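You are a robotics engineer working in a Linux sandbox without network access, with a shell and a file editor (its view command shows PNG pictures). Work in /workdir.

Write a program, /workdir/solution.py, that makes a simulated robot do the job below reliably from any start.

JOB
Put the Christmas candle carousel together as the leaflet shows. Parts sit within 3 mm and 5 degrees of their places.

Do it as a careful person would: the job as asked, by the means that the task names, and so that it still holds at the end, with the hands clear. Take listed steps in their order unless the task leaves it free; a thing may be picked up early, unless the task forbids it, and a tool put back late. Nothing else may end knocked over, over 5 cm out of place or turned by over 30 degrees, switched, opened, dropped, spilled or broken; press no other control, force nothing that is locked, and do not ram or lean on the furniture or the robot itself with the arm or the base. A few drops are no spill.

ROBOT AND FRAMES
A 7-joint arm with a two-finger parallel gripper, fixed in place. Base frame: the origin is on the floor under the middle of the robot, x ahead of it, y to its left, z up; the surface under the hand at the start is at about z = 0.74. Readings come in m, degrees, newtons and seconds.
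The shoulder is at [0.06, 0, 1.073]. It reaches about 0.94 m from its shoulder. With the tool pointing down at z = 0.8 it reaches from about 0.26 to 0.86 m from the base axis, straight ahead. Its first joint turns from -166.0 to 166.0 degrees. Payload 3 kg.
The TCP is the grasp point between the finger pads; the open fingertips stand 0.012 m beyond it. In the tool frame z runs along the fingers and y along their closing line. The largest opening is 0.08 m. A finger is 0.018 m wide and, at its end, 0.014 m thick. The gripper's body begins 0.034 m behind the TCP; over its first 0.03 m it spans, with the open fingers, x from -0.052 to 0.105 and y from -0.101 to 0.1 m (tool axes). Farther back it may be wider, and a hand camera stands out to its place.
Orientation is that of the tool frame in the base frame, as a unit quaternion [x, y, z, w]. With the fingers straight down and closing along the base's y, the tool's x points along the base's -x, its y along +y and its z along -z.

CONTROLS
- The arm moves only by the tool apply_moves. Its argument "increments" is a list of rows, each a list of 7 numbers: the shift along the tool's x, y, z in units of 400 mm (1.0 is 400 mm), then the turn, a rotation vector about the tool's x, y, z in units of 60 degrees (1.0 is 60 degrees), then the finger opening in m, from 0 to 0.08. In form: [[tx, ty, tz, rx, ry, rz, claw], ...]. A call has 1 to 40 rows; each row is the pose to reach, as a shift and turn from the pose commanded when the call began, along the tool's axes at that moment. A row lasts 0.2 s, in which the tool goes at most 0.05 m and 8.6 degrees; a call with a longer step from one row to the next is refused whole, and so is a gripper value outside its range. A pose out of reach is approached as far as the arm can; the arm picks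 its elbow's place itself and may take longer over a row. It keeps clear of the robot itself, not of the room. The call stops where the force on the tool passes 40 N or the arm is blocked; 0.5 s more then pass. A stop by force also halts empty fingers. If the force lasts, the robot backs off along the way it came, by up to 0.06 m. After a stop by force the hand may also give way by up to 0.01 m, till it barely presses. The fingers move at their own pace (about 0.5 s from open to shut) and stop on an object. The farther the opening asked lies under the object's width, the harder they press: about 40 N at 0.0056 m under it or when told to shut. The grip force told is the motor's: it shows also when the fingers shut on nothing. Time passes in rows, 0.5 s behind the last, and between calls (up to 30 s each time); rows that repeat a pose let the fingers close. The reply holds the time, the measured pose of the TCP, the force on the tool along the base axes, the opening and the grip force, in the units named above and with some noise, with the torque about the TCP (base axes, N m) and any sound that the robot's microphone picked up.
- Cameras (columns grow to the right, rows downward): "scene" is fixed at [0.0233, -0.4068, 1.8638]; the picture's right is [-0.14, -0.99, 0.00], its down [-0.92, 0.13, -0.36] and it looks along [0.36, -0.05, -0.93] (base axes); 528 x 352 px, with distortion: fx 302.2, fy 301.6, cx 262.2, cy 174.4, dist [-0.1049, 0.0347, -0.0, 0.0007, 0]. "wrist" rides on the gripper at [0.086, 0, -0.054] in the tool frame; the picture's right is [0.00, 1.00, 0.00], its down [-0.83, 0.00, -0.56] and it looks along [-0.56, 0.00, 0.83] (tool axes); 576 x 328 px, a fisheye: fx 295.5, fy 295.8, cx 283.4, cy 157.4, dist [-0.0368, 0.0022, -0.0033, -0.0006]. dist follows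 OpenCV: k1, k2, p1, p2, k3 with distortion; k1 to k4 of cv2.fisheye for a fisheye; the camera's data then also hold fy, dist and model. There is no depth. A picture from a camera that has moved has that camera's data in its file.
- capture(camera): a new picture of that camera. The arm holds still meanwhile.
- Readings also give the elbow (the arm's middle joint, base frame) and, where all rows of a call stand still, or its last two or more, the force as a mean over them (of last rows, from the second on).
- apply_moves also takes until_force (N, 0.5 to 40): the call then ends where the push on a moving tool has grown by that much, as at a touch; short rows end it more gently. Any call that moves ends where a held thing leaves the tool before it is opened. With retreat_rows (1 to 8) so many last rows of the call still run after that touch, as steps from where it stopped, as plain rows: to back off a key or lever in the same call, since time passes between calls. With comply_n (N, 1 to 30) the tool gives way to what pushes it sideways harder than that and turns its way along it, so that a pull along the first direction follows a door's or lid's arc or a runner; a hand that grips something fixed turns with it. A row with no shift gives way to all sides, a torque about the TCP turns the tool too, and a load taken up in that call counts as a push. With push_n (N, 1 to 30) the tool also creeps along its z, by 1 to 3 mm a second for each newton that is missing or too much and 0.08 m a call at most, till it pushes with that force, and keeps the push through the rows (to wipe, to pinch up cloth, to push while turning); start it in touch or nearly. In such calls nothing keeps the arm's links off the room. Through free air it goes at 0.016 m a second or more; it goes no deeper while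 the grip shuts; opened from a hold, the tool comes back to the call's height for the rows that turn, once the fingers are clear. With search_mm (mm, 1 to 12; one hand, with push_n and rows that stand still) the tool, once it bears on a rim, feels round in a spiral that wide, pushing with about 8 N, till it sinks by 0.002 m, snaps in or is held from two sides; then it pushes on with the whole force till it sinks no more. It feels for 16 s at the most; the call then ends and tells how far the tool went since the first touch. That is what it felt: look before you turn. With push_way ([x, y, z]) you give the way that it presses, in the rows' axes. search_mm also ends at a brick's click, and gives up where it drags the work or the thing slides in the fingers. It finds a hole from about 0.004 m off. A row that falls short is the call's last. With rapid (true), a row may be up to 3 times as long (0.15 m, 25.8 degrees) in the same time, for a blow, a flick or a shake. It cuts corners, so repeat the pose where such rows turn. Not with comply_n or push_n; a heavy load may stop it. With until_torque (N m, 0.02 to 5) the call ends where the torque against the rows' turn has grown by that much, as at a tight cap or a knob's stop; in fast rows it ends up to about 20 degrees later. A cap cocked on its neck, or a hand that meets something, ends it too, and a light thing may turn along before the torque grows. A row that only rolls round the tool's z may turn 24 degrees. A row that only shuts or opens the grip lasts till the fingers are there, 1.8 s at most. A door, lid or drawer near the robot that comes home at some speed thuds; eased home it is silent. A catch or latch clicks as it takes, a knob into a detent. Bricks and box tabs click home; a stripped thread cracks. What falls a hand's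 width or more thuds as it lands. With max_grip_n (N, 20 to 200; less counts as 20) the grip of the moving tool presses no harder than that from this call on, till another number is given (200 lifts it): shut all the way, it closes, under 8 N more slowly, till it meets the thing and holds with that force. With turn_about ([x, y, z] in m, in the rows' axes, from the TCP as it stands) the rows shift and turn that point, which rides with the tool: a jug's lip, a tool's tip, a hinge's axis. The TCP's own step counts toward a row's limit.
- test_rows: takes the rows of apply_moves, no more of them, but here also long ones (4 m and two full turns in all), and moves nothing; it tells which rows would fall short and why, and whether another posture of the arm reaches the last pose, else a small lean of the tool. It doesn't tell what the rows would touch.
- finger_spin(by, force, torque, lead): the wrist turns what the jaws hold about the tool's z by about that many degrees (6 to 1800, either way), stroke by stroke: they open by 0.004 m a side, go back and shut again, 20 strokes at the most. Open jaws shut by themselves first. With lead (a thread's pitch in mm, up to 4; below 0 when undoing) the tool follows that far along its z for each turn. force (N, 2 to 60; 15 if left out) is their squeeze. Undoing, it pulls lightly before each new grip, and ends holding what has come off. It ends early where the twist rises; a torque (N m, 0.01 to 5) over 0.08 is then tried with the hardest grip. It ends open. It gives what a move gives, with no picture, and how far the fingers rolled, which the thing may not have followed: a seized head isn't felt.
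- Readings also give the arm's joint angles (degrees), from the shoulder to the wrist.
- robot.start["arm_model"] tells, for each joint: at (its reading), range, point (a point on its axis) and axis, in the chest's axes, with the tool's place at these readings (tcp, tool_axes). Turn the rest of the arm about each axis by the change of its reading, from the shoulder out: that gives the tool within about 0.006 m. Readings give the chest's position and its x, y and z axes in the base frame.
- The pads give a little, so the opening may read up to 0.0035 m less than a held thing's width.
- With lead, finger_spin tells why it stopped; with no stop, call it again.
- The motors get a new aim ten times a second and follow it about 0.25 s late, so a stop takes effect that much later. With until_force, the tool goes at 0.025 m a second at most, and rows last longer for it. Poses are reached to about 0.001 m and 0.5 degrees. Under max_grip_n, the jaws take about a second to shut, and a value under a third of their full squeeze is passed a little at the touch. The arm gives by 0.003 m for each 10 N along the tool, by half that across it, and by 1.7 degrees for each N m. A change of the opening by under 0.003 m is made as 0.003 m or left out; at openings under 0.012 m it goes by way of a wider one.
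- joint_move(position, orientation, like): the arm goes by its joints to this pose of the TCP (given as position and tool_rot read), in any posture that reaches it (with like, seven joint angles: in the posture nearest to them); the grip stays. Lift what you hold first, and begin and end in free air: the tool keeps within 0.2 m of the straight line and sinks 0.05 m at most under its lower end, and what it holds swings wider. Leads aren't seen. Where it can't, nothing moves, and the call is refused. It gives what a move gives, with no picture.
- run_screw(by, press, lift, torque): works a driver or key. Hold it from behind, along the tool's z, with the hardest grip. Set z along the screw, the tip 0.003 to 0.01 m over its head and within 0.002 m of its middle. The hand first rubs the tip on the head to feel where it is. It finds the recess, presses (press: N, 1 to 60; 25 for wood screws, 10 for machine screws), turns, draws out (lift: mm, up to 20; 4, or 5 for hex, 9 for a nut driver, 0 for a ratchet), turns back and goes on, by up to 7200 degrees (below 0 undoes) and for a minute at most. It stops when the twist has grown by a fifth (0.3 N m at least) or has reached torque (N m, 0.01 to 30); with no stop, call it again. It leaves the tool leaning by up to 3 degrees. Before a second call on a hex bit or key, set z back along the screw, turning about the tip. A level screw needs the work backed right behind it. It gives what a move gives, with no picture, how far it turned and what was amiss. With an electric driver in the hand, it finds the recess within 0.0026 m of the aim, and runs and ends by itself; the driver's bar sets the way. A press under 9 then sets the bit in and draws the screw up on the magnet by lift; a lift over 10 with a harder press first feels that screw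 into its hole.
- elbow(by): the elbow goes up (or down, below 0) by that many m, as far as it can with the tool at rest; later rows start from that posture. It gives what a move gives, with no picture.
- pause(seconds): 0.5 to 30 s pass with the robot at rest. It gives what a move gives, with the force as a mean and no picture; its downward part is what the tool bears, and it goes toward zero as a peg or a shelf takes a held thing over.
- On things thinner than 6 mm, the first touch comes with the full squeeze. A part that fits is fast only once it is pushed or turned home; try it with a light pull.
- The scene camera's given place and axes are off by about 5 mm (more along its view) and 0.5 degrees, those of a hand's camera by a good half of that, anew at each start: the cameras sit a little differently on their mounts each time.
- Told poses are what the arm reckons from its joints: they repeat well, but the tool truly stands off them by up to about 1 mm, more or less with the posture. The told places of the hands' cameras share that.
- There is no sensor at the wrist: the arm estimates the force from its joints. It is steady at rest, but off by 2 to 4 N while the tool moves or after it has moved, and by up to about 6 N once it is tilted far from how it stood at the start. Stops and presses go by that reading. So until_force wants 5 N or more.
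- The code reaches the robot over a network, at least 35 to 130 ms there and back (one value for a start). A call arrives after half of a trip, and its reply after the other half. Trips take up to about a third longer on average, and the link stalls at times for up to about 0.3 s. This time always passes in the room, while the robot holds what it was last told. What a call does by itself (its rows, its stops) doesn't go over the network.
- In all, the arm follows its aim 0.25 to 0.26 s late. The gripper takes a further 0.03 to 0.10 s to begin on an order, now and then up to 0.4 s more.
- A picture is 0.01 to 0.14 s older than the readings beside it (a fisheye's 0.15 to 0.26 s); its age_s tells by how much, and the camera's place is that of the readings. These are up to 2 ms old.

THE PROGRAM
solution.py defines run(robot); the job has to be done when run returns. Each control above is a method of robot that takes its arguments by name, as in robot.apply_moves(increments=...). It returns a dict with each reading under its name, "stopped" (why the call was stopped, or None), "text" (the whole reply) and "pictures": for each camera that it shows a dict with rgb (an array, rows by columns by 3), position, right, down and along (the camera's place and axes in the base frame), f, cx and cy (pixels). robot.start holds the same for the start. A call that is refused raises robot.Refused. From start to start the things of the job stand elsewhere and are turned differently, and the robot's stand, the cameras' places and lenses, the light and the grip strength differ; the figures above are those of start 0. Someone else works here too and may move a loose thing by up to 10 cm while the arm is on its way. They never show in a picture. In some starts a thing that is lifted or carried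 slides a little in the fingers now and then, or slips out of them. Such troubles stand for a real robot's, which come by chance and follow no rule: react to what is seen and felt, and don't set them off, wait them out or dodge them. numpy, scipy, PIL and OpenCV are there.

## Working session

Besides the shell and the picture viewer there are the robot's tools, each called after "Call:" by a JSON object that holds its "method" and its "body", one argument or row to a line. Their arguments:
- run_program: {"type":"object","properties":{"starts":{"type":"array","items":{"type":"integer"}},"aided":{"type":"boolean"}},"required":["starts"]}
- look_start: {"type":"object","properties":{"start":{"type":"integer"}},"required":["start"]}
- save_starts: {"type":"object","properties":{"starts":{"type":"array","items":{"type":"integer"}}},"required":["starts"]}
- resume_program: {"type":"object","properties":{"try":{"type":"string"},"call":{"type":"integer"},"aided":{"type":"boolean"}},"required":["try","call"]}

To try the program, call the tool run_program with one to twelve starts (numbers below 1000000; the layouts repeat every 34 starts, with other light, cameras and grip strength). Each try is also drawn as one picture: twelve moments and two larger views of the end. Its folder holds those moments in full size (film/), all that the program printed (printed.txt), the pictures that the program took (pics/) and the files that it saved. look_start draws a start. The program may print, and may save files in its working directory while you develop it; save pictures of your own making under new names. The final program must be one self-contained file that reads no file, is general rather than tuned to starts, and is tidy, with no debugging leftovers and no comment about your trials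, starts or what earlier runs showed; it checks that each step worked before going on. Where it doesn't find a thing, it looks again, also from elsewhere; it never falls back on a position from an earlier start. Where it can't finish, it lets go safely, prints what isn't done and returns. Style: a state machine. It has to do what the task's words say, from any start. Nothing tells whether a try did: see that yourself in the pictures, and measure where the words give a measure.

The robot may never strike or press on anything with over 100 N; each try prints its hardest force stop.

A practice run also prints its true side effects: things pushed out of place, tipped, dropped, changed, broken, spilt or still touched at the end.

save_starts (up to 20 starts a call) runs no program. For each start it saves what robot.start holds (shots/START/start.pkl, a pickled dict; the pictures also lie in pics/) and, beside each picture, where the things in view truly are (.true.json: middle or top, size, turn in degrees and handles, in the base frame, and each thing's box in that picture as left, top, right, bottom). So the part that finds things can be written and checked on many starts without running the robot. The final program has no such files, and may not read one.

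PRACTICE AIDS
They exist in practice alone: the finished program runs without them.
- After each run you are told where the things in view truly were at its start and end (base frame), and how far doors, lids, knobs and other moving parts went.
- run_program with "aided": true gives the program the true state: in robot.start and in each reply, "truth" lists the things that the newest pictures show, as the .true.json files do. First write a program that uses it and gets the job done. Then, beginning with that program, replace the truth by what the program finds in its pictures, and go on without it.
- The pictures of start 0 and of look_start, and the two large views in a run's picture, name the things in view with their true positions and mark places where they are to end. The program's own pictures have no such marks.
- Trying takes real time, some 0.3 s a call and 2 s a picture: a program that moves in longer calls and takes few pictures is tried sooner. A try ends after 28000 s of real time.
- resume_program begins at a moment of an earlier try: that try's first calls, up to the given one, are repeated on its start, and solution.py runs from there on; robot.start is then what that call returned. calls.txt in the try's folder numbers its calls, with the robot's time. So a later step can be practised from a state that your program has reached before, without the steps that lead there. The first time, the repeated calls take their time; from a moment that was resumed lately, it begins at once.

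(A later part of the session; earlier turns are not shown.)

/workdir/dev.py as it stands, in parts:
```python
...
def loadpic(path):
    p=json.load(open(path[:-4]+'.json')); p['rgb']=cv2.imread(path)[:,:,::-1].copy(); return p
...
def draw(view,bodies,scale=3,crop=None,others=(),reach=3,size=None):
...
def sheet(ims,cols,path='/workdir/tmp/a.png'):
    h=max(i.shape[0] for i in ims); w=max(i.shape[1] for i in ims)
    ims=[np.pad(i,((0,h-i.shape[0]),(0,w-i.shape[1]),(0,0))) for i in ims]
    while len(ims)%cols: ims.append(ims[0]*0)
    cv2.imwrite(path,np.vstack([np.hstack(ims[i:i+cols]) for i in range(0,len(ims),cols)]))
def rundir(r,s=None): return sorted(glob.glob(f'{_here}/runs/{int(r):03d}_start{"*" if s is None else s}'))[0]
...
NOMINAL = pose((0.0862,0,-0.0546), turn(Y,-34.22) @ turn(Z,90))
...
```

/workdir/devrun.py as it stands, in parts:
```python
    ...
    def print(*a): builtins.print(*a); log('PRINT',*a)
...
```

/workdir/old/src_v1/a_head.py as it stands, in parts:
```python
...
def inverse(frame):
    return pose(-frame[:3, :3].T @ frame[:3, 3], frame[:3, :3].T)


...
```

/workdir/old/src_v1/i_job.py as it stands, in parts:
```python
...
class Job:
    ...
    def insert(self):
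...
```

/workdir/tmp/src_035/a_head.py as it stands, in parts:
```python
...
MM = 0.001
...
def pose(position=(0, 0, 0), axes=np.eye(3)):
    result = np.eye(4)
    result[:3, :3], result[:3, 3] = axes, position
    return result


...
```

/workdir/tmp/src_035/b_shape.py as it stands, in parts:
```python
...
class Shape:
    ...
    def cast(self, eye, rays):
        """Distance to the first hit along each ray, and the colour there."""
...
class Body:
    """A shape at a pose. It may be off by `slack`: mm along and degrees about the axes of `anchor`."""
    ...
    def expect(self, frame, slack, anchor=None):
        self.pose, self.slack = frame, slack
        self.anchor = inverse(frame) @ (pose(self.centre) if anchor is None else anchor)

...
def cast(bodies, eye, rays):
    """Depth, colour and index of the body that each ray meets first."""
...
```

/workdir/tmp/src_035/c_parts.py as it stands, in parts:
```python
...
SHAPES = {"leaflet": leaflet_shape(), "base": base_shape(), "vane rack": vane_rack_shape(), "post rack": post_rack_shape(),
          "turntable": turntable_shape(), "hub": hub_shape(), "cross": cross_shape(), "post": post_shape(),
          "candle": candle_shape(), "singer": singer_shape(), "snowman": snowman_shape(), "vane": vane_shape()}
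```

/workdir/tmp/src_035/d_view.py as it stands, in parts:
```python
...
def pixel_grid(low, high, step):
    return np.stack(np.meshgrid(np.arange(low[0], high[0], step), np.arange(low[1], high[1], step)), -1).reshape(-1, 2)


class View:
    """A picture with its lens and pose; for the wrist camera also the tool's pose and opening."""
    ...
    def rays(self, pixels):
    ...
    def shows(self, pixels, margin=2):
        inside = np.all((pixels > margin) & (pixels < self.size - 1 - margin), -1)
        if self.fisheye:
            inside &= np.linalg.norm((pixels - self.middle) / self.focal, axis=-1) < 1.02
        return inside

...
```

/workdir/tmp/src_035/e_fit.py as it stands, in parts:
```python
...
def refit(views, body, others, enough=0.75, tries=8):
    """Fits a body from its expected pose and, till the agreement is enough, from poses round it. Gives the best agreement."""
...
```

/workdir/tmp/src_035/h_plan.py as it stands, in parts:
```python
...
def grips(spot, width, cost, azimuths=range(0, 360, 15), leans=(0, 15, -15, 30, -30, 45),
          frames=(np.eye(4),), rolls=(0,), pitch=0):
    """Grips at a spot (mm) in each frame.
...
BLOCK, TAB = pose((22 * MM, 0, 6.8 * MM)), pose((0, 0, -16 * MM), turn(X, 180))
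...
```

```bash
cd /workdir && cat src/e_fit.py; cat tmp/q5.py
```

```text
# ---------------------------------------------------------------- fitting shapes to edges

BLUR, FACETS = 0.4, 0.3 * MM
Edges = namedtuple("Edges", "points normals outward pixels found")


def visible_edges(view, body, others):
    """Outline points of a body with one colour on one side and another on the other."""
    points, tangents = body.shape.outline(local(body.pose, view.eye))
    pixels = view.project(place(body.pose, points))
    along = view.project(place(body.pose, points + 1e-4 * tangents)) - pixels
    normals = unit(along)[:, ::-1] * (1, -1)
    depth = np.linalg.norm(place(body.pose, points) - view.eye, axis=1)
    index = np.flatnonzero(view.shows(pixels, 5) & (np.linalg.norm(along, axis=1) * depth > 3e-5 * view.focal[0]))
    ray = unit(place(body.pose, points[index]) - view.eye)
    step = view.rays(pixels[index] + normals[index]) - view.rays(pixels[index])

    def probe(bodies, offsets):
        found = cast(bodies, view.eye, unit(np.vstack([ray + offset * step for offset in offsets])))
        return (item.reshape(len(offsets), -1) for item in found)

    hit, colour, _ = probe([body], (-0.03, 0.03))
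    keep = (colour[0] != colour[1]) & (np.abs(hit.min(0) - depth[index]) < 2.5 * MM)
    index, ray, step = index[keep], ray[keep], step[keep]
    hit, colour, _ = probe({body, *others, *view.hand}, (-1.8, -0.03, 0.03, 1.8))
    colour[(colour == GREEN) & (inset(view.table, view.on_level(pixels[index], TABLE)) < 0.01)] = OTHER
    keep = (colour[0] == colour[1]) & (colour[1] != colour[2]) & (colour[2] == colour[3]) & (colour.max(0) != HAND)
    keep &= hit[1:3].min(0) > depth[index] - 2.5 * MM
    index, behind = index[keep], hit[1:3, keep] > depth[index[keep]] + 2.5 * MM
    return points[index], normals[index], 1.0 * behind[1] - behind[0], pixels[index], colour[1, keep], colour[2, keep]


def match_edges(view, body, others, reach):
    """Looks up to `reach` pixels across each expected edge for the change between its two colours."""
    points, normals, outward, pixels, before, after = visible_edges(view, body, others)
    if not len(points):
        return Edges(points, normals, outward, pixels, np.zeros(0))
    offsets = np.arange(-int(2 * reach) - 6, int(2 * reach) + 7) * 0.5
    line = pixels[:, None] + offsets[:, None] * normals[:, None]
    side = 0.7 * normals[:, None, ::-1] * (1, -1)
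    profile = (view.sample(line - side) + view.sample(line + side)) / 2
    first, second = (profile[:, :-10] + profile[:, 2:-8]) / 2, (profile[:, 8:-2] + profile[:, 10:]) / 2
    light = profile ** 2 / (2 * profile.mean((1, 2), keepdims=True) + 1)
    slope = light[:, 6:-4] + light[:, 7:-3] - light[:, 4:-6] - light[:, 3:-7]
    offsets, rows = offsets[5:-5], np.arange(len(points))
    suits = 1.0
    for rgb, own, across in ((first, before[:, None], after[:, None]), (second, after[:, None], before[:, None])):
        suits = suits * np.where(own == OTHER, 1 - 0.8 * view.likeness(rgb, across), view.likeness(rgb, own))
    strength = np.linalg.norm(slope, axis=-1)
    peak = (strength[:, 1:-1] >= strength[:, :-2]) & (strength[:, 1:-1] >= strength[:, 2:])
    score = (np.sqrt(strength) * suits * np.exp(-0.5 * (offsets / reach) ** 2))[:, 1:-1] * peak
    best = score.argmax(1) + 1
    left, top, right = (strength[rows, best + k] for k in (-1, 0, 1))
    offset = offsets[best] + np.clip(0.25 * (right - left) / (2 * top - left - right + 1e-6), -0.3, 0.3)
    found = np.clip(2.5 * suits[rows, best] - 0.25, 0, 1) * np.clip(top / 30 - 0.2, 0, 1) * peak[rows, best - 1]
    return Edges(points, normals, outward, pixels + offset[:, None] * normals, found)


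def edge_terms(view, body, edges):
    """Pixel errors across the edges, and their slopes for a twist of the body's anchor and of the camera."""
    seen = local(view.camera, place(body.pose, edges.points))
    pixels = view.lens(seen)
    error = np.sum((pixels - edges.pixels) * edges.normals, 1)
    slope = np.stack([np.sum((view.lens(seen + 1e-5 * axis) - pixels) * edges.normals, 1) for axis in (X, Y, Z)], 1) / 1e-5
    own = slope @ view.camera[:3, :3].T @ (body.pose @ body.anchor)[:3, :3]
    return error, np.hstack([own, np.cross(local(body.anchor, edges.points), own), -slope, -np.cross(seen, slope)])


def views_of(body, views, count=5):
    """The nearest views that have the body in them."""
    points = place(body.pose, body.shape.points[::23])
    near = [view for view in views if view.shows(view.project(points)).mean() > 0.35]
    return sorted(near, key=lambda view: np.linalg.norm(view.eye - body.centre))[:count]


def fit(views, bodies, others, reaches, mount_slack=FIRM, lead=0):
    """Moves the bodies, and the camera on its mount, till the edges meet those in the pictures. Gives the camera's move.

    The search begins `lead` slacks away from the expected poses."""
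    starts, cameras = [body.pose for body in bodies], [view.camera for view in views]
    slacks = np.array([body.slack for body in bodies] + [mount_slack]) * SLACK_UNITS
    stiffness, twists = slacks.ravel() ** -2, lead * slacks

    def apply():
        for body, start, vector in zip(bodies, starts, twists):
            body.pose = body.nudged(start, twist(vector))
        for view, camera in zip(views, cameras):
            view.camera = camera @ twist(twists[-1])

    apply()
    for reach in reaches:
        matches = [(number, view, match_edges(view, body, others, reach))
                   for number, body in enumerate(bodies) for view in views_of(body, views)]
        for scale in (0.5, 0.25, 0.15):
            normal, pull = np.diag(stiffness), stiffness * twists.ravel()
            for number, view, edges in matches:
                error, slopes = edge_terms(view, bodies[number], edges)
                weight = edges.found / (1 + (error / (scale * reach + 0.1)) ** 2) * 25 / (1 + len(error) / 80)
                block = np.r_[6 * number:6 * number + 6, -6:0]
                # Blur makes a whole outline look wider or narrower; that share of the error moves nothing.
                swell = weight * edges.outward
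                weighted = slopes.T * weight - np.outer(slopes.T @ swell, swell) / (swell @ edges.outward + BLUR ** -2)
                normal[np.ix_(block, block)] += weighted @ slopes
                pull[block] += weighted @ error
            twists -= np.linalg.solve(normal, pull).reshape(-1, 6)
            apply()
    return twist(twists[-1])


def evidence(views, body, others):
    """How many of the body's edge points the pictures show where they should be, and how many they should show."""
    met, expected = 0.0, 0
    for view in views_of(body, views):
        edges = match_edges(view, body, others, 2.5)
        error, _ = edge_terms(view, body, edges)
        swells = np.linspace(-FACETS, FACETS, 5)[:, None] * view.focal[0] / np.linalg.norm(view.eye - body.centre)
        met += np.max(np.exp(-0.5 * (error - swells * edges.outward) ** 2) @ edges.found)
        expected += len(error)
    return met, expected


def agreement(views, body, others):
    met, expected = evidence(views, body, others)
    return met / (expected + 6)


def refit(views, body, others, enough=0.75, tries=8):
    """Fits a body from its expected pose and, till the agreement is enough, from poses round it. Gives the best agreement."""
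    expected, random = body.pose, np.random.default_rng(0)
    best, quality = expected, -1.0
    for attempt in range(tries):
        body.pose = expected
        fit(views, [body], others, (12, 6, 3, 2) if attempt else (6, 3, 2), lead=1.2 * random.normal(size=6) * (attempt > 1))
        result = agreement(views, body, others)
        if result > quality + 0.02:
            best, quality = body.pose, result
        if attempt and quality > enough:
            break
    body.pose = best
    return quality


def likenesses(view, pixels):
    """For each pixel: how well it suits each colour class."""
    return view.likeness(view.sample(pixels)[:, None], np.minimum(np.arange(HAND + 1), OTHER))


def is_gone(views, body, others):
    """Whether the pictures show the body's place, but neither its edges nor its colours."""
    gain, count = 0.0, 0
    for view in views_of(body, views):
        rest = [other for other in (*others, *view.hand) if other is not body]
        pixels, own = view.cover(body, rest)
        behind, suits = cast(rest, view.eye, view.rays(pixels))[1], likenesses(view, pixels)
        rows = np.flatnonzero((own != behind) & (np.maximum(own, behind) < OTHER) & view.shows(pixels))
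        gain, count = gain + np.sum(suits[rows, own[rows]] - 2 * suits[rows, behind[rows]]), count + len(rows)
    return count > 40 and gain < 0 and agreement(views, body, others) < 0.4


def best_move(views, movers, others, moves):
    """Of several moves of some bodies, the first of those after which their colours suit the pictures best."""
    random, scores = np.random.default_rng(0), np.linspace(1, 0, len(moves))
    points = np.vstack([place(body.pose, body.shape.points) for body in movers])
    points = np.vstack([place(move, random.choice(points, 1 + 3000 // len(moves))) for move in moves])
    for view in views:
        pixels = view.project(points)
        pixels = pixels[view.shows(pixels)]
        rays, suits = view.rays(pixels), likenesses(view, pixels)
        depth, behind, _ = cast([body for body in (*others, *view.hand) if body not in movers], view.eye, rays)
        for number, move in enumerate(moves):
            hit, own, _ = cast(movers, local(move, view.eye), rays @ move[:3, :3])
            scores[number] += suits[np.arange(len(rays)), np.where(hit < depth, own, behind)].sum()
    return moves[scores.argmax()]


import glob,re,collections,numpy as np,sys
H=collections.defaultdict(list)
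for r in sys.argv[1:]:
  for d in sorted(glob.glob(f'runs/{int(r):03d}_start*')):
    name=None; cur=None
    for l in open(d+'/notes.txt'):
        w=l.split()
        if len(w)<2: continue
        if d.endswith('030_start31') and w[0].isdigit() and int(w[0])>730: break
        if w[1]=='PLAN': name=w[2]
        if w[1]=='lower' and name:
            v=list(map(float,re.findall(r'-?\d+\.\d+',l)))
            if w[2]=='6': cur=dict(h=v[2],f=v[5],stop=w[-1],at=d[5:].replace('_start','/')+':'+w[0],later=[],seat=seat); H[name].append(cur)
            else: cur['later'].append((round(v[2],1),round(float(np.hypot(v[0],v[1])),1)))
        if w[1]=='PLAN': seat='seat' in w
for n,v in H.items():
    v=[x for x in v if x['seat']]; a=np.array([x['h'] for x in v if x['later']]); b=np.array([x['h'] for x in v if not x['later']])
    print(n,len(a),'entered',np.percentile(a,[0,50,90,97,100]).round(1),'poked',len(b),np.sort(b).round(1)[:12])
    for x in sorted([x for x in v if x['later']],key=lambda x:-x['h'])[:9 if n=='vane' else 2]: print('     ',x['at'],x['h'],x['f'],x['stop'],x['later'])
```

```bash
cd /workdir && cat src/d_view.py | sed -n 1,80p; grep -n "class Body" -A32 src/b_shape.py; sed -n 600,660p runs/038_start197/calls.txt | tr '\n' ';'
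```

```text
# ---------------------------------------------------------------- pictures

# Mean and spread of log(red / green), log(green / blue) and log(brightness), the table cloth being zero.
PAINTS = {
    GREEN: ((0.02, 0.00, -0.2), (0.08, 0.07, 0.45)),
    WOOD: ((0.42, 0.19, 0.22), (0.06, 0.09, 0.38)),
    BROWN: ((0.71, 0.13, -0.2), (0.10, 0.11, 0.50)),
    RED: ((1.30, -0.09, -0.4), (0.26, 0.11, 0.50)),
    BLUE: ((-0.15, -0.62, -0.6), (0.15, 0.18, 0.45)),
    WHITE: ((0.25, -0.10, 0.30), (0.05, 0.07, 0.35)),
    BLACK: ((0.23, -0.14, -0.8), (0.07, 0.07, 0.45)),
    BRASS: ((0.52, 0.66, -0.2), (0.15, 0.28, 0.65)),
    HOLE: ((0.95, 0.00, -1.3), (0.60, 0.25, 0.50)),
    STEEL: ((0.35, -0.02, -0.1), (0.15, 0.16, 0.60)),
    TOP: ((0.42, 0.19, 0.0), (0.07, 0.10, 0.5)),
    OTHER: ((0.40, 0.00, 0.0), (9.0, 9.0, 9.0)),
}
PAINT_MEAN, PAINT_SPREAD = (np.array([PAINTS[k][i] for k in sorted(PAINTS)], np.float32) for i in (0, 1))
USUAL_CLOTH = np.array([-0.26, 0.15, 4.7], np.float32)


def tones(rgb):
    log = np.log(np.maximum(rgb, 0) + 8)
    return np.stack([log[..., 0] - log[..., 1], log[..., 1] - log[..., 2],
                     np.log(np.maximum(rgb.mean(-1), 0) + 8)], -1)


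def pixel_grid(low, high, step):
    return np.stack(np.meshgrid(np.arange(low[0], high[0], step), np.arange(low[1], high[1], step)), -1).reshape(-1, 2)


class View:
    """A picture with its lens and pose; for the wrist camera also the tool's pose and opening."""

    def __init__(self, picture, camera=None, tool=None, opening=0.0, margin=2.5, table=None):
        self.rgb = np.ascontiguousarray(picture["rgb"], np.float32)
        self.size = np.array(self.rgb.shape[1::-1])
        self.focal = np.array([picture["f"], picture.get("fy", picture["f"])])
        self.middle = np.array([picture["cx"], picture["cy"]])
        self.dist = np.array(picture.get("dist", np.zeros(5)), float)
        self.fisheye = picture.get("model") == "fisheye"
        self.camera = self.told(picture) if camera is None else camera
        self.tool, self.opening, self.table = tool, opening, table
        tone = tones(cv2.blur(self.rgb, (3, 3))[::3, ::3]).reshape(-1, 3)
        cloth = tone[(tone[:, 0] < -0.1) & (tone[:, 1] > 0.02) & (tone[:, 1] - tone[:, 0] > 0.27)]
        self.cloth = np.median(cloth, 0) if len(cloth) > 200 else USUAL_CLOTH
        self.hand = [] if tool is None else [Body("hand", fingers_shape(opening, margin), tool)]

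    def labels(self):
        """The colour class of each pixel; HAND where nothing of the room shows."""
        tone = tones(cv2.GaussianBlur(self.rgb, (3, 3), 0.6)) - self.cloth
        costs = [np.sum(((tone - mean) / spread) ** 2, -1) + 2 * np.log(spread).sum()
                 for mean, spread in zip(PAINT_MEAN[:HOLE], PAINT_SPREAD)]
        labels = np.argmin(costs, 0).astype(np.uint8)
        pixels = pixel_grid((0, 0), self.size, 4) + 1.5
        hidden = ~self.shows(pixels, 1) | (cast(self.hand, self.eye, self.rays(pixels))[2] >= 0)
        hidden = hidden.reshape(-1, (self.size[0] + 3) // 4).repeat(4, 0).repeat(4, 1)
        labels[hidden[:self.size[1], :self.size[0]]] = HAND
        labels[[0, -1]] = labels[:, [0, -1]] = HAND
        return labels

    def cells(self, pixels):
        """Rows and columns of pixels; those outside the picture fall on its rim."""
        cells = np.clip(pixels + 0.5, 0, self.size - 1).astype(int)
        return cells[..., 1], cells[..., 0]

    def cover(self, body, others=(), most=1500):
        """Pixels where the body should show, and its colours there."""
        corners = self.project(place(body.pose, body.shape.points[::7]))
        low, high = np.clip([corners.min(0) - 1, corners.max(0) + 2], 0, self.size).astype(int)
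        pixels = pixel_grid(low, high, 1 + int(np.sqrt(np.prod(high - low) / most)))
        _, colour, index = cast([body, *others], self.eye, self.rays(pixels))
        return pixels[index == 0], colour[index == 0]

    @staticmethod
    def told(picture):
        axes = np.array([picture["right"], picture["down"], picture["along"]], float).T
        return pose(picture["position"], Rotation.from_matrix(axes).as_matrix())

115:class Body:
116-    """A shape at a pose. It may be off by `slack`: mm along and degrees about the axes of `anchor`."""
117-
118-    def __init__(self, name, shape, frame, slack=FIRM):
119-        self.name, self.shape = name, shape
120-        self.expect(frame, slack)
121-
122-    def expect(self, frame, slack, anchor=None):
123-        self.pose, self.slack = frame, slack
124-        self.anchor = inverse(frame) @ (pose(self.centre) if anchor is None else anchor)
125-
126-    def nudged(self, frame, move):
127-        """That pose of the body after a move of its anchor."""
128-        return frame @ self.anchor @ move @ inverse(self.anchor)
129-
130-    @property
131-    def position(self):
132-        return self.pose[:3, 3]
133-
134-    @property
135-    def centre(self):
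136-        return place(self.pose, self.shape.centre)
137-
138-
139-def cast(bodies, eye, rays):
140-    """Depth, colour and index of the body that each ray meets first."""
141-    depth, colour, index = np.full(len(rays), np.inf), np.full(len(rays), GREEN), np.full(len(rays), -1)
142-    for number, body in enumerate(bodies):
143-        offset = body.centre - eye
144-        along = rays @ offset
145-        near = np.flatnonzero((offset @ offset - along ** 2 < body.shape.radius ** 2) & (along > -body.shape.radius))
146-        if len(near):
147-            hit, paint = body.shape.cast(local(body.pose, eye), rays[near] @ body.pose[:3, :3])
600 1033.3 s pause;601 1033.4 s capture;602 1035.5 s apply_moves;603 1037.0 s apply_moves;604 1038.0 s pause;605 1038.1 s capture;606 1040.3 s apply_moves;607 1043.0 s joint_move;608 1045.1 s joint_move;609 1048.0 s apply_moves;610 1049.0 s pause;611 1049.0 s capture;612 1052.7 s apply_moves;613 1053.7 s pause;614 1053.8 s capture;615 1056.2 s apply_moves;616 1059.2 s apply_moves;617 1060.7 s apply_moves;618 1061.8 s pause;619 1061.8 s capture;620 1064.7 s apply_moves;621 1065.7 s pause;622 1065.8 s capture;623 1068.2 s apply_moves;624 1070.8 s apply_moves;625 1072.3 s apply_moves;626 1073.4 s pause;627 1073.4 s capture;628 1076.1 s apply_moves;629 1077.2 s pause;630 1077.2 s capture;631 1079.7 s apply_moves;632 1082.2 s apply_moves;633 1083.8 s apply_moves;634 1084.8 s pause;635 1084.9 s capture;636 1087.3 s apply_moves;637 1088.3 s pause;638 1088.3 s capture;639 1090.9 s apply_moves;640 1093.7 s apply_moves;641 1095.2 s apply_moves;642 1096.3 s pause;643 1096.3 s capture;644 1099.0 s apply_moves;645 1100.0 s pause;646 1100.1 s capture;647 1102.5 s apply_moves;648 1105.4 s apply_moves;649 1106.7 s apply_moves;650 1109.1 s apply_moves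;651 1111.3 s apply_moves;652 1112.6 s apply_moves;653 1113.7 s pause;654 1113.7 s capture;655 1116.3 s pause;656 1117.7 s apply_moves;657 1119.0 s apply_moves;658 1122.1 s joint_move;659 1123.2 s pause;660 1123.2 s capture;
```

```bash
cd /workdir && grep -n "BLADE\|vane" src/c_parts.py; sed -n 85,170p src/g_arm.py
```

```text
59:BLADE = pose((0, 0, 6.6 * MM), turn(X, 25))
62:def vane_shape():
68:    return shape.prism(WOOD, [(x, -y) for x, y in half] + half[::-1], -1.15, 1.15, BLADE).done()
71:def vane_rack_shape():
97:SHAPES = {"leaflet": leaflet_shape(), "base": base_shape(), "vane rack": vane_rack_shape(), "post rack": post_rack_shape(),
99:          "candle": candle_shape(), "singer": singer_shape(), "snowman": snowman_shape(), "vane": vane_shape()}
    """Moves the tool to poses in the base frame and keeps the newest readings."""

    def __init__(self, robot):
        self.robot = robot
        self.kinematics = Kinematics(robot.start)
        self.claw = 0.08
        self._read(robot.start)
        self.aim = self.tool

    def _read(self, reply):
        self.tool = pose(reply["position"], Rotation.from_quat(reply["tool_rot"]).as_matrix())
        self.joints = np.array(reply["joint angles"], float)
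        self.force = np.array(reply.get("mean force", reply["contact_force"]), float) #dev
        self.opening = reply["width"]
        self.text = reply["text"] #dev
        self.short = "out of reach" in reply["text"]
        self.stopped = reply["stopped"]
        log("HEARD", [line for line in self.text.split("\n") if "sound" in line.lower() or "heard" in line.lower()]) if "sound" in self.text.lower() or "heard" in self.text.lower() else 0
        if self.stopped or self.short:
            self.aim = self.tool

    def _rows(self, goals, **options):
        steps = [inverse(self.aim) @ goal for goal in goals]
        rows = [[*map(float, step[:3, 3] / 0.4), *map(float, np.degrees(spin_of(step)) / 60), float(self.claw)]
                for step in steps]
        reply = self.robot.apply_moves(increments=rows, **options)
        path, self.aim = [self.aim, *goals], goals[-1]
        self._read(reply)
        if "on the row's line" in reply["text"]:
            self.aim = min(map(self._nearest, path, goals), key=lambda frame: apart(frame, self.tool))

    def _nearest(self, start, end):
        way = (end - start)[:3, 3]
        return between(start, end, np.clip((self.tool - start)[:3, 3] @ way / (way @ way + 1e-12), 0, 1))

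    def glide(self, *goals, step=0.042, degrees=7.5, rest=0, **options):
        """Goes through the goals in straight lines; tells whether it got to the last."""
        path = [self.aim]
        for goal in goals:
            start = path[-1]
            distance, bend = apart(start, goal)
            count = max(1, int(np.ceil(max(distance / step, bend / degrees))))
            path += [between(start, goal, (k + 1) / count) for k in range(count)]
        path = path[1:] + path[-1:] * rest
        for first in range(0, len(path), 40):
            self._rows(path[first:first + 40], **options)
            if self.stopped or self.short:
                return False
        return True

    def move(self, *goals, **options):
        """Like glide, through what should be free air."""
        if goals and not self.glide(*goals, **options):
            raise Trouble(self.stopped or "the pose is out of reach")

    def jump(self, goal, joints):
        """Goes by the joints; a long or sagging way in stages."""
        heights = self.kinematics.forward(np.linspace(self.joints, joints, 9))[0][:, 2, 3]
        length = np.abs((joints - self.joints) / (50, 60, 60, 80, 120, 90, 200)).max()
        sag = heights[[0, -1]].min() - heights.min()
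        stages = np.linspace(self.joints, joints, 2 + int(length + np.sqrt(sag / 0.012)))[1:]
        for tool, like in zip([*self.kinematics.forward(stages)[0][:-1], goal], stages):
            reply = self.robot.joint_move(position=tool[:3, 3].tolist(), like=like.tolist(),
                                          orientation=Rotation.from_matrix(tool[:3, :3]).as_quat().tolist())
            self.aim = tool
            self._read(reply)
            if self.stopped:
                raise Trouble(self.stopped)

    def swing(self, stops):
        """Goes from one pose and posture to the next; gives up where the arm has picked another posture."""
        for (_, foreseen), stop in itertools.pairwise(stops):
            if np.abs(self.joints - foreseen).max() > 12:
                return False
            self.jump(*stop)
        return True

    def rest(self):
        self._read(self.robot.pause(seconds=0.5))

    def fingers(self, opening, rest=1, squeeze=FULL_SQUEEZE):
        """Under a limit on the squeeze, even a high one, the jaws shut slowly and do not strike."""
        self.claw = min(0.08, opening)
        self.glide(self.aim, rest=rest, max_grip_n=squeeze)
```

```bash
cd /workdir && sed -n 62,68p src/c_parts.py && cat > tmp/z4.py <<'E'
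import sys; sys.path.insert(0,'/workdir')
from dev import *
d=rundir(38,197)
p0=loadpic(d+'/pics/000_wrist.png') if os.path.exists(d+'/pics/000_wrist.png') else None
T0=pose((0,0,0),Rotation.from_quat([0,1,0,0]).as_matrix())
told=pose((0.086,0,-0.054),(inverse(T0)@View.told(p0))[:3,:3]) if p0 else NOMINAL
table=np.array([[-2,-2],[2,-2],[2,2],[-2,2.]])
ims=[]
g0=grips((0,0,7),11.6,0,(0,),(0,),(BLOCK,))[0].after
for k in (627,634,656,662,665,673,681,690,698):
    p=loadpic(f'{d}/pics/{k:03d}_wrist.png'); T=View.told(p)@inverse(NOMINAL)
    v=View(p,T@NOMINAL,T,0.0105,1.5,table)
    best=(-1,None)
    for lean in range(-40,41,8):
        g=grips((0,0,7),11.6,0,(0,),(lean,),(BLOCK,))[0].after
        b=Body('vane',SHAPES['vane'],T@inverse(g)); v.hand=v.hand[:1]+[b]
        b.expect(b.pose,(3,2,3,2,5,2),T)
        q=refit([v],b,[],0.9,3)
        if q>best[0]: best=(q,b.pose)
    b.pose=best[1]; h=inverse(T)@b.pose
    print(k,round(best[0],2),'tool pitch',np.degrees(np.arcsin(T[2,0])).round(1),'vane pitch in world',np.degrees(np.arcsin(b.pose[2,0])).round(1),'tcp in vane',(inverse(h)[:3,3]/MM).round(1))
    ims.append(draw(v,[b],2.3,(215,108,355,328)))
sheet(ims,5)
E
python3 tmp/z4.py
```

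```text
def vane_shape():
    shape = Shape().box(WOOD, (-4.8, 4.8), (-2.35, 2.35), (-16.1, 13.4)).box(WOOD, (4.8, 11.8), (-2.35, 2.35), (0, 13.4))
    block = [(-5, 0.2), (5, 0.2), (5.8, 1), (5.8, 12.6), (5, 13.4), (-5, 13.4), (-5.8, 12.6), (-5.8, 1)]
    shape.prism(WOOD, block, 11.8, 35.1, pose(axes=np.array([Y, Z, X]).T))
    shape.box(TOP, (-4.6, 11.8), (-2.35, 2.35), (13.4, 13.45)).box(TOP, (11.8, 34.9), (-5, 5), (13.4, 13.45))
    half = [(35.1, 8.2), (82.3, 21.1), (87.1, 20.4), (97.9, 13.1), (99.8, 9)]
    return shape.prism(WOOD, [(x, -y) for x, y in half] + half[::-1], -1.15, 1.15, BLADE).done()
627 0.7 tool pitch 3.0 vane pitch in world -12.5 tcp in vane [21.7 -0.2 16. ]
634 0.72 tool pitch -10.1 vane pitch in world 0.8 tcp in vane [19.8 -0.  17. ]
656 0.85 tool pitch 22.0 vane pitch in world -11.9 tcp in vane [23.7  0.2 15.1]
662 0.74 tool pitch 8.9 vane pitch in world -7.4 tcp in vane [20.8  0.5 19. ]
665 0.68 tool pitch 9.2 vane pitch in world -5.6 tcp in vane [19.   0.5 21.3]
673 0.68 tool pitch 9.1 vane pitch in world -8.8 tcp in vane [14.5  0.6 24.6]
681 0.68 tool pitch 8.7 vane pitch in world -10.1 tcp in vane [20.1  0.6 18.7]
690 0.62 tool pitch 8.8 vane pitch in world -9.2 tcp in vane [19.   0.6 19.8]
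698 0.65 tool pitch 8.4 vane pitch in world -10.6 tcp in vane [17.1  0.6 21.1]
```

View /workdir/tmp/a.png

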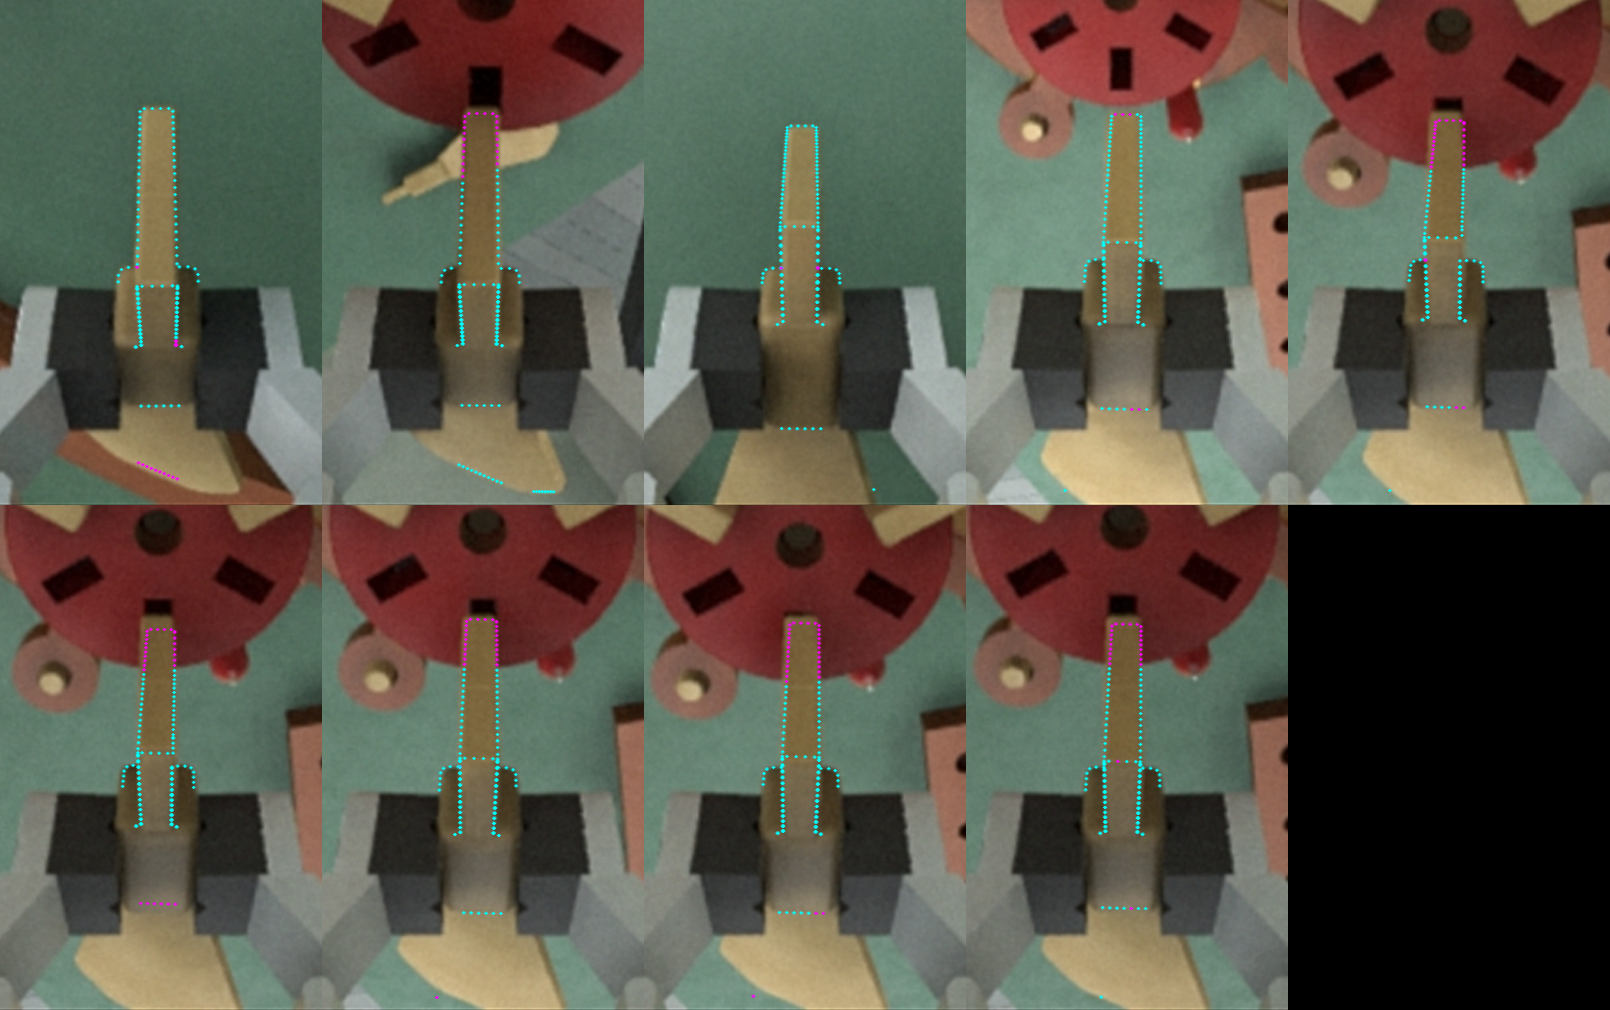

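```bash
cd /workdir && cat > tmp/q7.py <<'E'
import glob,re,collections,numpy as np,sys
rows=collections.defaultdict(list); pokes=collections.defaultdict(collections.Counter)
for r in sys.argv[1:]:
  for d in sorted(glob.glob(f'runs/{int(r):03d}_start*')):
    name=None
    try: f=open(d+'/notes.txt')
    except: continue
    for l in f:
        w=l.split()
        if len(w)<2: continue
        if w[1]=='PLAN': name=w[2]
        if w[1]=='SEATED': pokes[w[2]][int(w[4])]+=1
        if w[1]=='SEATED' and w[2]=='vane' and int(w[4])>1: print('   pokes',d,l.strip())
        if w[1]=='hold':
            v=list(map(float,re.findall(r'-?\d+\.\d*',l)))
            rows[name].append((d[5:].replace('_start','/')+':'+w[0],v))
for n,v in rows.items():
    a=np.array([x[1][:11] for x in v if len(x[1])>=11]); 
    print(n,len(a),'usual q',np.percentile(np.maximum(a[:,6],a[:,7]),[1,5,25,50,75]).round(2),'slid',int(a[:,10].sum()),dict(sorted(pokes[n].items())))
for at,v in rows['vane']:
    if len(v)>=11 and (v[10] or max(v[8],v[9])-max(v[6],v[7])>0.07): print(at,v[:11])
E
ls runs | sed 's/_start.*//' | uniq -c | tail -14 | tr '\n' ' '; python3 tmp/q7.py 26 27 28 29 30 31 32 33 34 36
```

```text
     12 025       1 026       1 027       8 028       2 029       8 030      12 031       2 032       1 033       1 034      12 035       1 036      11 037      11 038    pokes runs/028_start103 684 SEATED vane pokes 2 -54.49
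   pokes runs/028_start104 656 SEATED vane pokes 4 -48.37
   pokes runs/030_start40 723 SEATED vane pokes 2 -51.56
   pokes runs/030_start40 887 SEATED vane pokes 2 -51.56
   pokes runs/031_start145 714 SEATED vane pokes 6 -56.81
   pokes runs/031_start163 561 SEATED vane pokes 3 -51.69
candle 439 usual q [0.37 0.5  0.69 0.8  0.87] slid 11 {0: 95, 1: 1, 2: 1, 3: 1}
post 348 usual q [0.69 0.76 0.84 0.88 0.9 ] slid 2 {0: 106}
turntable 90 usual q [0.64 0.73 0.88 0.89 0.9 ] slid 1 {0: 29}
snowman 113 usual q [0.37 0.45 0.53 0.61 0.7 ] slid 3 {0: 25, 2: 2}
singer 196 usual q [0.42 0.46 0.62 0.69 0.75] slid 9 {0: 54, 4: 1}
cross 79 usual q [0.74 0.75 0.79 0.83 0.85] slid 0 {0: 25}
hub 88 usual q [0.7  0.84 0.87 0.91 0.93] slid 1 {0: 24}
vane 827 usual q [0.38 0.48 0.72 0.79 0.83] slid 14 {0: 142, 1: 7, 2: 3, 3: 1, 4: 1, 6: 1}
028/100:663 [2.21, -0.09, -1.62, 2.87, -2.96, -0.43, 0.2, 0.2, 0.71, 0.74, 1.0]
028/104:669 [0.08, -0.17, 0.08, -2.09, -0.63, 0.44, 0.47, 0.59, 0.63, 0.72, 0.0]
028/104:674 [-0.61, -0.2, -1.2, -0.24, -6.11, -0.83, 0.55, 0.6, 0.65, 0.75, 1.0]
028/107:708 [-0.25, -1.2, 2.64, -4.25, -2.09, 1.07, 0.2, 0.35, 0.47, 0.49, 1.0]
030/113:69 [0.67, -0.32, -2.26, 3.52, -0.97, -0.48, 0.2, 0.12, 0.9, 0.0, 1.0]
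030/119:645 [-2.48, -0.14, 5.58, 2.06, 13.59, 1.94, 0.46, 0.57, 0.72, 0.8, 1.0]
030/31:786 [3.78, -0.53, 0.59, -4.17, -13.0, -0.62, 0.2, 0.38, 0.37, 0.66, 1.0]
030/31:832 [0.13, 0.2, 0.56, 0.88, 1.36, -0.17, 0.41, 0.48, 0.54, 0.55, 0.0]
030/31:837 [-0.0, 0.0, -0.0, -0.0, -0.0, -0.0, 0.49, 0.49, 0.58, 0.6, 0.0]
030/31:840 [0.05, 0.08, -0.3, -0.56, -0.02, -0.56, 0.42, 0.48, 0.51, 0.57, 0.0]
030/31:845 [-0.03, -0.15, -0.0, -0.18, 0.14, 0.43, 0.43, 0.49, 0.53, 0.56, 0.0]
030/31:853 [-0.0, 0.0, -0.0, 0.0, 0.0, -0.0, 0.47, 0.46, 0.53, 0.57, 0.0]
030/31:856 [0.0, 0.0, -0.0, 0.0, -0.0, -0.0, 0.46, 0.46, 0.47, 0.55, 0.0]
030/31:869 [0.02, -0.04, 0.08, -0.12, 0.03, 0.24, 0.45, 0.48, 0.53, 0.58, 0.0]
030/31:872 [-0.03, 0.17, -0.03, 0.08, -0.33, -0.43, 0.43, 0.48, 0.53, 0.58, 0.0]
030/31:877 [-0.0, 0.0, 0.0, 0.0, -0.0, 0.0, 0.43, 0.45, 0.5, 0.57, 0.0]
030/31:880 [-0.0, -0.0, 0.0, 0.0, -0.0, -0.0, 0.5, 0.5, 0.51, 0.58, 0.0]
030/31:885 [-0.0, -0.0, 0.0, 0.0, 0.0, 0.0, 0.47, 0.47, 0.47, 0.61, 0.0]
030/31:888 [0.0, -0.0, -0.0, -0.0, -0.0, -0.0, 0.5, 0.48, 0.49, 0.58, 0.0]
030/31:893 [0.0, -0.3, -0.08, -0.138, 0.268, 0.885, 0.45, 0.51, 0.51, 0.6, 0.0]
030/31:896 [0.8, 0.14, -3.42, -0.11, 12.56, -0.19, 0.41, 0.41, 0.47, 0.59, 1.0]
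030/31:1193 [0.0, 0.0, 0.0, -0.0, 0.0, -0.0, 0.48, 0.43, 0.43, 0.58, 0.0]
030/31:1210 [0.6, -0.28, 0.46, 1.47, -0.19, 0.18, 0.5, 0.62, 0.64, 0.73, 0.0]
030/31:1214 [-2.44, 0.36, -1.56, -0.36, 12.46, -0.97, 0.52, 0.58, 0.59, 0.79, 1.0]
030/31:1260 [-0.0, -0.0, 0.0, 0.0, -0.0, 0.0, 0.51, 0.48, 0.47, 0.63, 0.0]
030/31:1268 [-0.0, -0.0, 0.0, 0.0, -0.0, 0.0, 0.5, 0.45, 0.53, 0.6, 0.0]
030/31:1276 [-0.0, -0.0, 0.0, -0.0, -0.0, 0.0, 0.5, 0.46, 0.5, 0.63, 0.0]
030/31:1284 [0.0, -0.0, 0.0, 0.0, 0.0, 0.0, 0.49, 0.43, 0.43, 0.6, 0.0]
030/31:1292 [-0.0, -0.0, 0.0, -0.0, 0.0, -0.0, 0.5, 0.43, 0.55, 0.58, 0.0]
030/31:1308 [-0.0, -0.0, -0.0, 0.0, 0.0, 0.0, 0.52, 0.48, 0.51, 0.6, 0.0]
030/31:1414 [0.35, 0.02, -0.87, 0.51, 0.98, -0.19, 0.36, 0.43, 0.46, 0.56, 0.0]
030/31:1417 [0.27, -0.04, -2.07, 0.22, -0.01, 0.08, 0.34, 0.41, 0.45, 0.53, 0.0]
030/31:1425 [0.0, 0.0, 0.0, -0.0, 0.0, 0.0, 0.43, 0.36, 0.48, 0.55, 0.0]
030/31:1433 [-0.38, 0.13, 2.15, -0.08, -0.27, -0.41, 0.37, 0.4, 0.45, 0.49, 0.0]
030/31:1438 [-0.0, -0.0, 0.0, -0.0, -0.0, 0.0, 0.4, 0.36, 0.45, 0.55, 0.0]
030/31:1441 [0.0, 0.0, 0.0, -0.0, -0.0, -0.0, 0.36, 0.35, 0.44, 0.51, 0.0]
030/31:1446 [0.21, -0.08, -2.7, -0.06, 10.92, 0.52, 0.39, 0.37, 0.46, 0.58, 1.0]
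030/31:1465 [-0.0, 0.0, 0.0, -0.0, 0.0, -0.0, 0.48, 0.46, 0.46, 0.59, 0.0]
030/31:1473 [0.0, -0.0, -0.0, 0.0, -0.0, 0.0, 0.47, 0.47, 0.52, 0.54, 0.0]
030/31:1499 [-0.14, -0.05, -0.22, 0.99, 0.18, -0.0, 0.46, 0.58, 0.65, 0.71, 0.0]
030/31:1537 [0.0, -0.0, 0.0, 0.0, -0.0, -0.0, 0.43, 0.43, 0.45, 0.58, 0.0]
030/31:1555 [-0.0, 0.0, -0.0, -0.0, -0.0, -0.0, 0.49, 0.43, 0.5, 0.63, 0.0]
030/31:1565 [-0.0, 0.0, 0.0, -0.0, -0.0, -0.0, 0.49, 0.45, 0.49, 0.62, 0.0]
030/31:1568 [-0.0, 0.0, 0.0, -0.0, 0.0, -0.0, 0.49, 0.47, 0.45, 0.61, 0.0]
030/31:1575 [0.0, 0.0, 0.0, -0.0, 0.0, -0.0, 0.5, 0.43, 0.44, 0.6, 0.0]
030/31:1585 [-0.0, -0.0, 0.0, 0.0, -0.0, 0.0, 0.48, 0.43, 0.42, 0.61, 0.0]
030/31:1595 [0.0, 0.0, -0.0, 0.0, -0.0, 0.0, 0.48, 0.41, 0.5, 0.6, 0.0]
030/31:1605 [0.0, 0.0, 0.0, -0.0, 0.0, 0.0, 0.49, 0.4, 0.4, 0.57, 0.0]
030/31:1608 [0.0, 0.0, -0.0, -0.0, -0.0, 0.0, 0.48, 0.5, 0.47, 0.62, 0.0]
030/31:1615 [-0.0, 0.0, -0.0, -0.0, 0.0, 0.0, 0.49, 0.45, 0.44, 0.6, 0.0]
030/31:1633 [-1.16, -0.45, -6.35, 0.26, -2.24, 1.52, 0.51, 0.49, 0.52, 0.7, 1.0]
030/40:47 [0.05, 0.06, 1.87, -0.26, 4.08, 0.11, 0.64, 0.71, 0.85, 0.0, 1.0]
030/40:614 [0.0, 0.0, 0.0, 0.0, -0.0, -0.0, 0.7, 0.71, 0.77, 0.78, 0.0]
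030/40:766 [-0.07, -0.21, -0.38, -0.47, -0.84, 0.24, 0.57, 0.65, 0.7, 0.73, 0.0]
030/5:688 [-3.75, -1.0, -2.49, -1.68, 0.54, 0.85, 0.38, 0.65, 0.8, 0.81, 1.0]
031/136:640 [0.44, -0.01, -2.15, 0.98, -1.47, 0.39, 0.63, 0.7, 0.74, 0.77, 0.0]
031/138:729 [-0.19, -1.47, 1.59, -3.61, -4.68, -0.13, 0.2, 0.5, 0.54, 0.59, 0.0]
031/140:796 [-0.0, -0.0, -0.0, 0.0, 0.0, -0.0, 0.65, 0.65, 0.65, 0.75, 0.0]
031/145:655 [-0.51, 0.33, 1.89, 0.03, 2.21, -0.45, 0.61, 0.74, 0.81, 0.83, 0.0]
031/145:671 [0.0, 0.0, -0.0, -0.0, 0.0, -0.0, 0.74, 0.74, 0.81, 0.0, 0.0]
031/145:674 [-0.0, 0.0, -0.0, 0.0, 0.0, 0.0, 0.64, 0.64, 0.7, 0.73, 0.0]
031/145:679 [0.0, -0.0, 0.0, -0.0, -0.0, -0.0, 0.77, 0.77, 0.85, 0.0, 0.0]
031/145:695 [-0.0, -0.0, -0.0, 0.0, -0.0, 0.0, 0.76, 0.76, 0.84, 0.0, 0.0]
031/145:703 [-0.0, -0.0, 0.0, -0.0, -0.0, 0.0, 0.75, 0.75, 0.83, 0.0, 0.0]
031/145:728 [-0.33, 0.46, 1.71, -2.76, -2.04, 1.8, 0.2, 0.74, 0.76, 0.84, 0.0]
031/145:881 [-1.03, 1.42, 2.33, 4.39, 7.67, 0.16, 0.2, 0.59, 0.61, 0.91, 1.0]
031/162:697 [0.56, -0.17, 4.2, -3.15, 5.96, 0.77, 0.2, 0.27, 0.76, 0.77, 1.0]
031/163:605 [0.02, -1.03, -1.55, -0.046, -0.236, 0.808, 0.36, 0.67, 0.76, 0.75, 0.0]
036/174:714 [0.331, -0.121, 1.099, 0.526, -0.141, 0.886, 0.61, 0.69, 0.76, 0.76, 0.0]
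036/174:721 [-0.0, -0.0, 0.0, -0.0, 0.0, 0.0, 0.62, 0.61, 0.67, 0.72, 0.0]
036/174:745 [0.41, 0.46, 0.09, 2.44, 2.05, 1.16, 0.34, 0.73, 0.69, 0.83, 0.0]
036/174:750 [-0.05, 0.05, -0.11, -0.14, 0.49, -0.13, 0.67, 0.71, 0.66, 0.81, 0.0]
```

```bash
cd /workdir && grep -n "def fingers_shape" -B2 -A16 src/c_parts.py; cat > tmp/z5.py <<'E'
import sys; sys.path.insert(0,'/workdir')
from dev import *
d=rundir(38,197)
table=np.array([[-2,-2],[2,-2],[2,2],[-2,2.]])
ims=[]
for k in (627,634,656,662):
    p=loadpic(f'{d}/pics/{k:03d}_wrist.png'); T=View.told(p)@inverse(NOMINAL)
    v=View(p,T@NOMINAL,T,0.0108,1.5,table)
    px=pixel_grid((0,0),v.size,1); hid=(cast(v.hand,v.eye,v.rays(px))[2]>=0).reshape(v.size[1],v.size[0]); sh=v.shows(px,5).reshape(hid.shape)
    im=np.ascontiguousarray(p['rgb'][:,:,::-1]); crop=lambda a:cv2.resize(a[200:328,190:380],None,fx=4,fy=4,interpolation=cv2.INTER_CUBIC)
    im=crop(im)
    for m,c in ((hid,(0,0,255)),(sh,(255,0,0))):
        cs,_=cv2.findContours((crop(m.astype('u1')*255)>127).astype('u1'),cv2.RETR_LIST,cv2.CHAIN_APPROX_NONE); cv2.drawContours(im,cs,-1,c,1)
    ims.append(im)
sheet(ims,2)
E
python3 tmp/z5.py
```

```text
84-
85-
86:def fingers_shape(opening, margin):
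87-    """What the wrist camera sees of the hand."""
88-    shape = Shape(20).box(HAND, (-22, 19 + margin), (-105, 105), (-80, -34 + margin))
89-    inner, outer = opening / MM / 2 - margin, opening / MM / 2 + margin
90-    pad = [(inner, 10 + margin), (inner, -10 - margin), (outer + 15, -10 - margin), (outer + 14, 10 + margin)]
91-    stem = [(inner + 7, 0), (inner + 7, -10), (inner + 17, -34), (outer + 29, -34), (outer + 26, -24), (outer + 15, 0)]
92-    for side, outline in itertools.product((1, -1), (pad, stem)):
93-        shape.prism(HAND, outline, -9.5 - margin, 9.5 + margin, pose(axes=np.array([side * Y, Z, side * X]).T))
94-    return shape.done()
95-
96-
97-SHAPES = {"leaflet": leaflet_shape(), "base": base_shape(), "vane rack": vane_rack_shape(), "post rack": post_rack_shape(),
98-          "turntable": turntable_shape(), "hub": hub_shape(), "cross": cross_shape(), "post": post_shape(),
99-          "candle": candle_shape(), "singer": singer_shape(), "snowman": snowman_shape(), "vane": vane_shape()}
100-
101-
```

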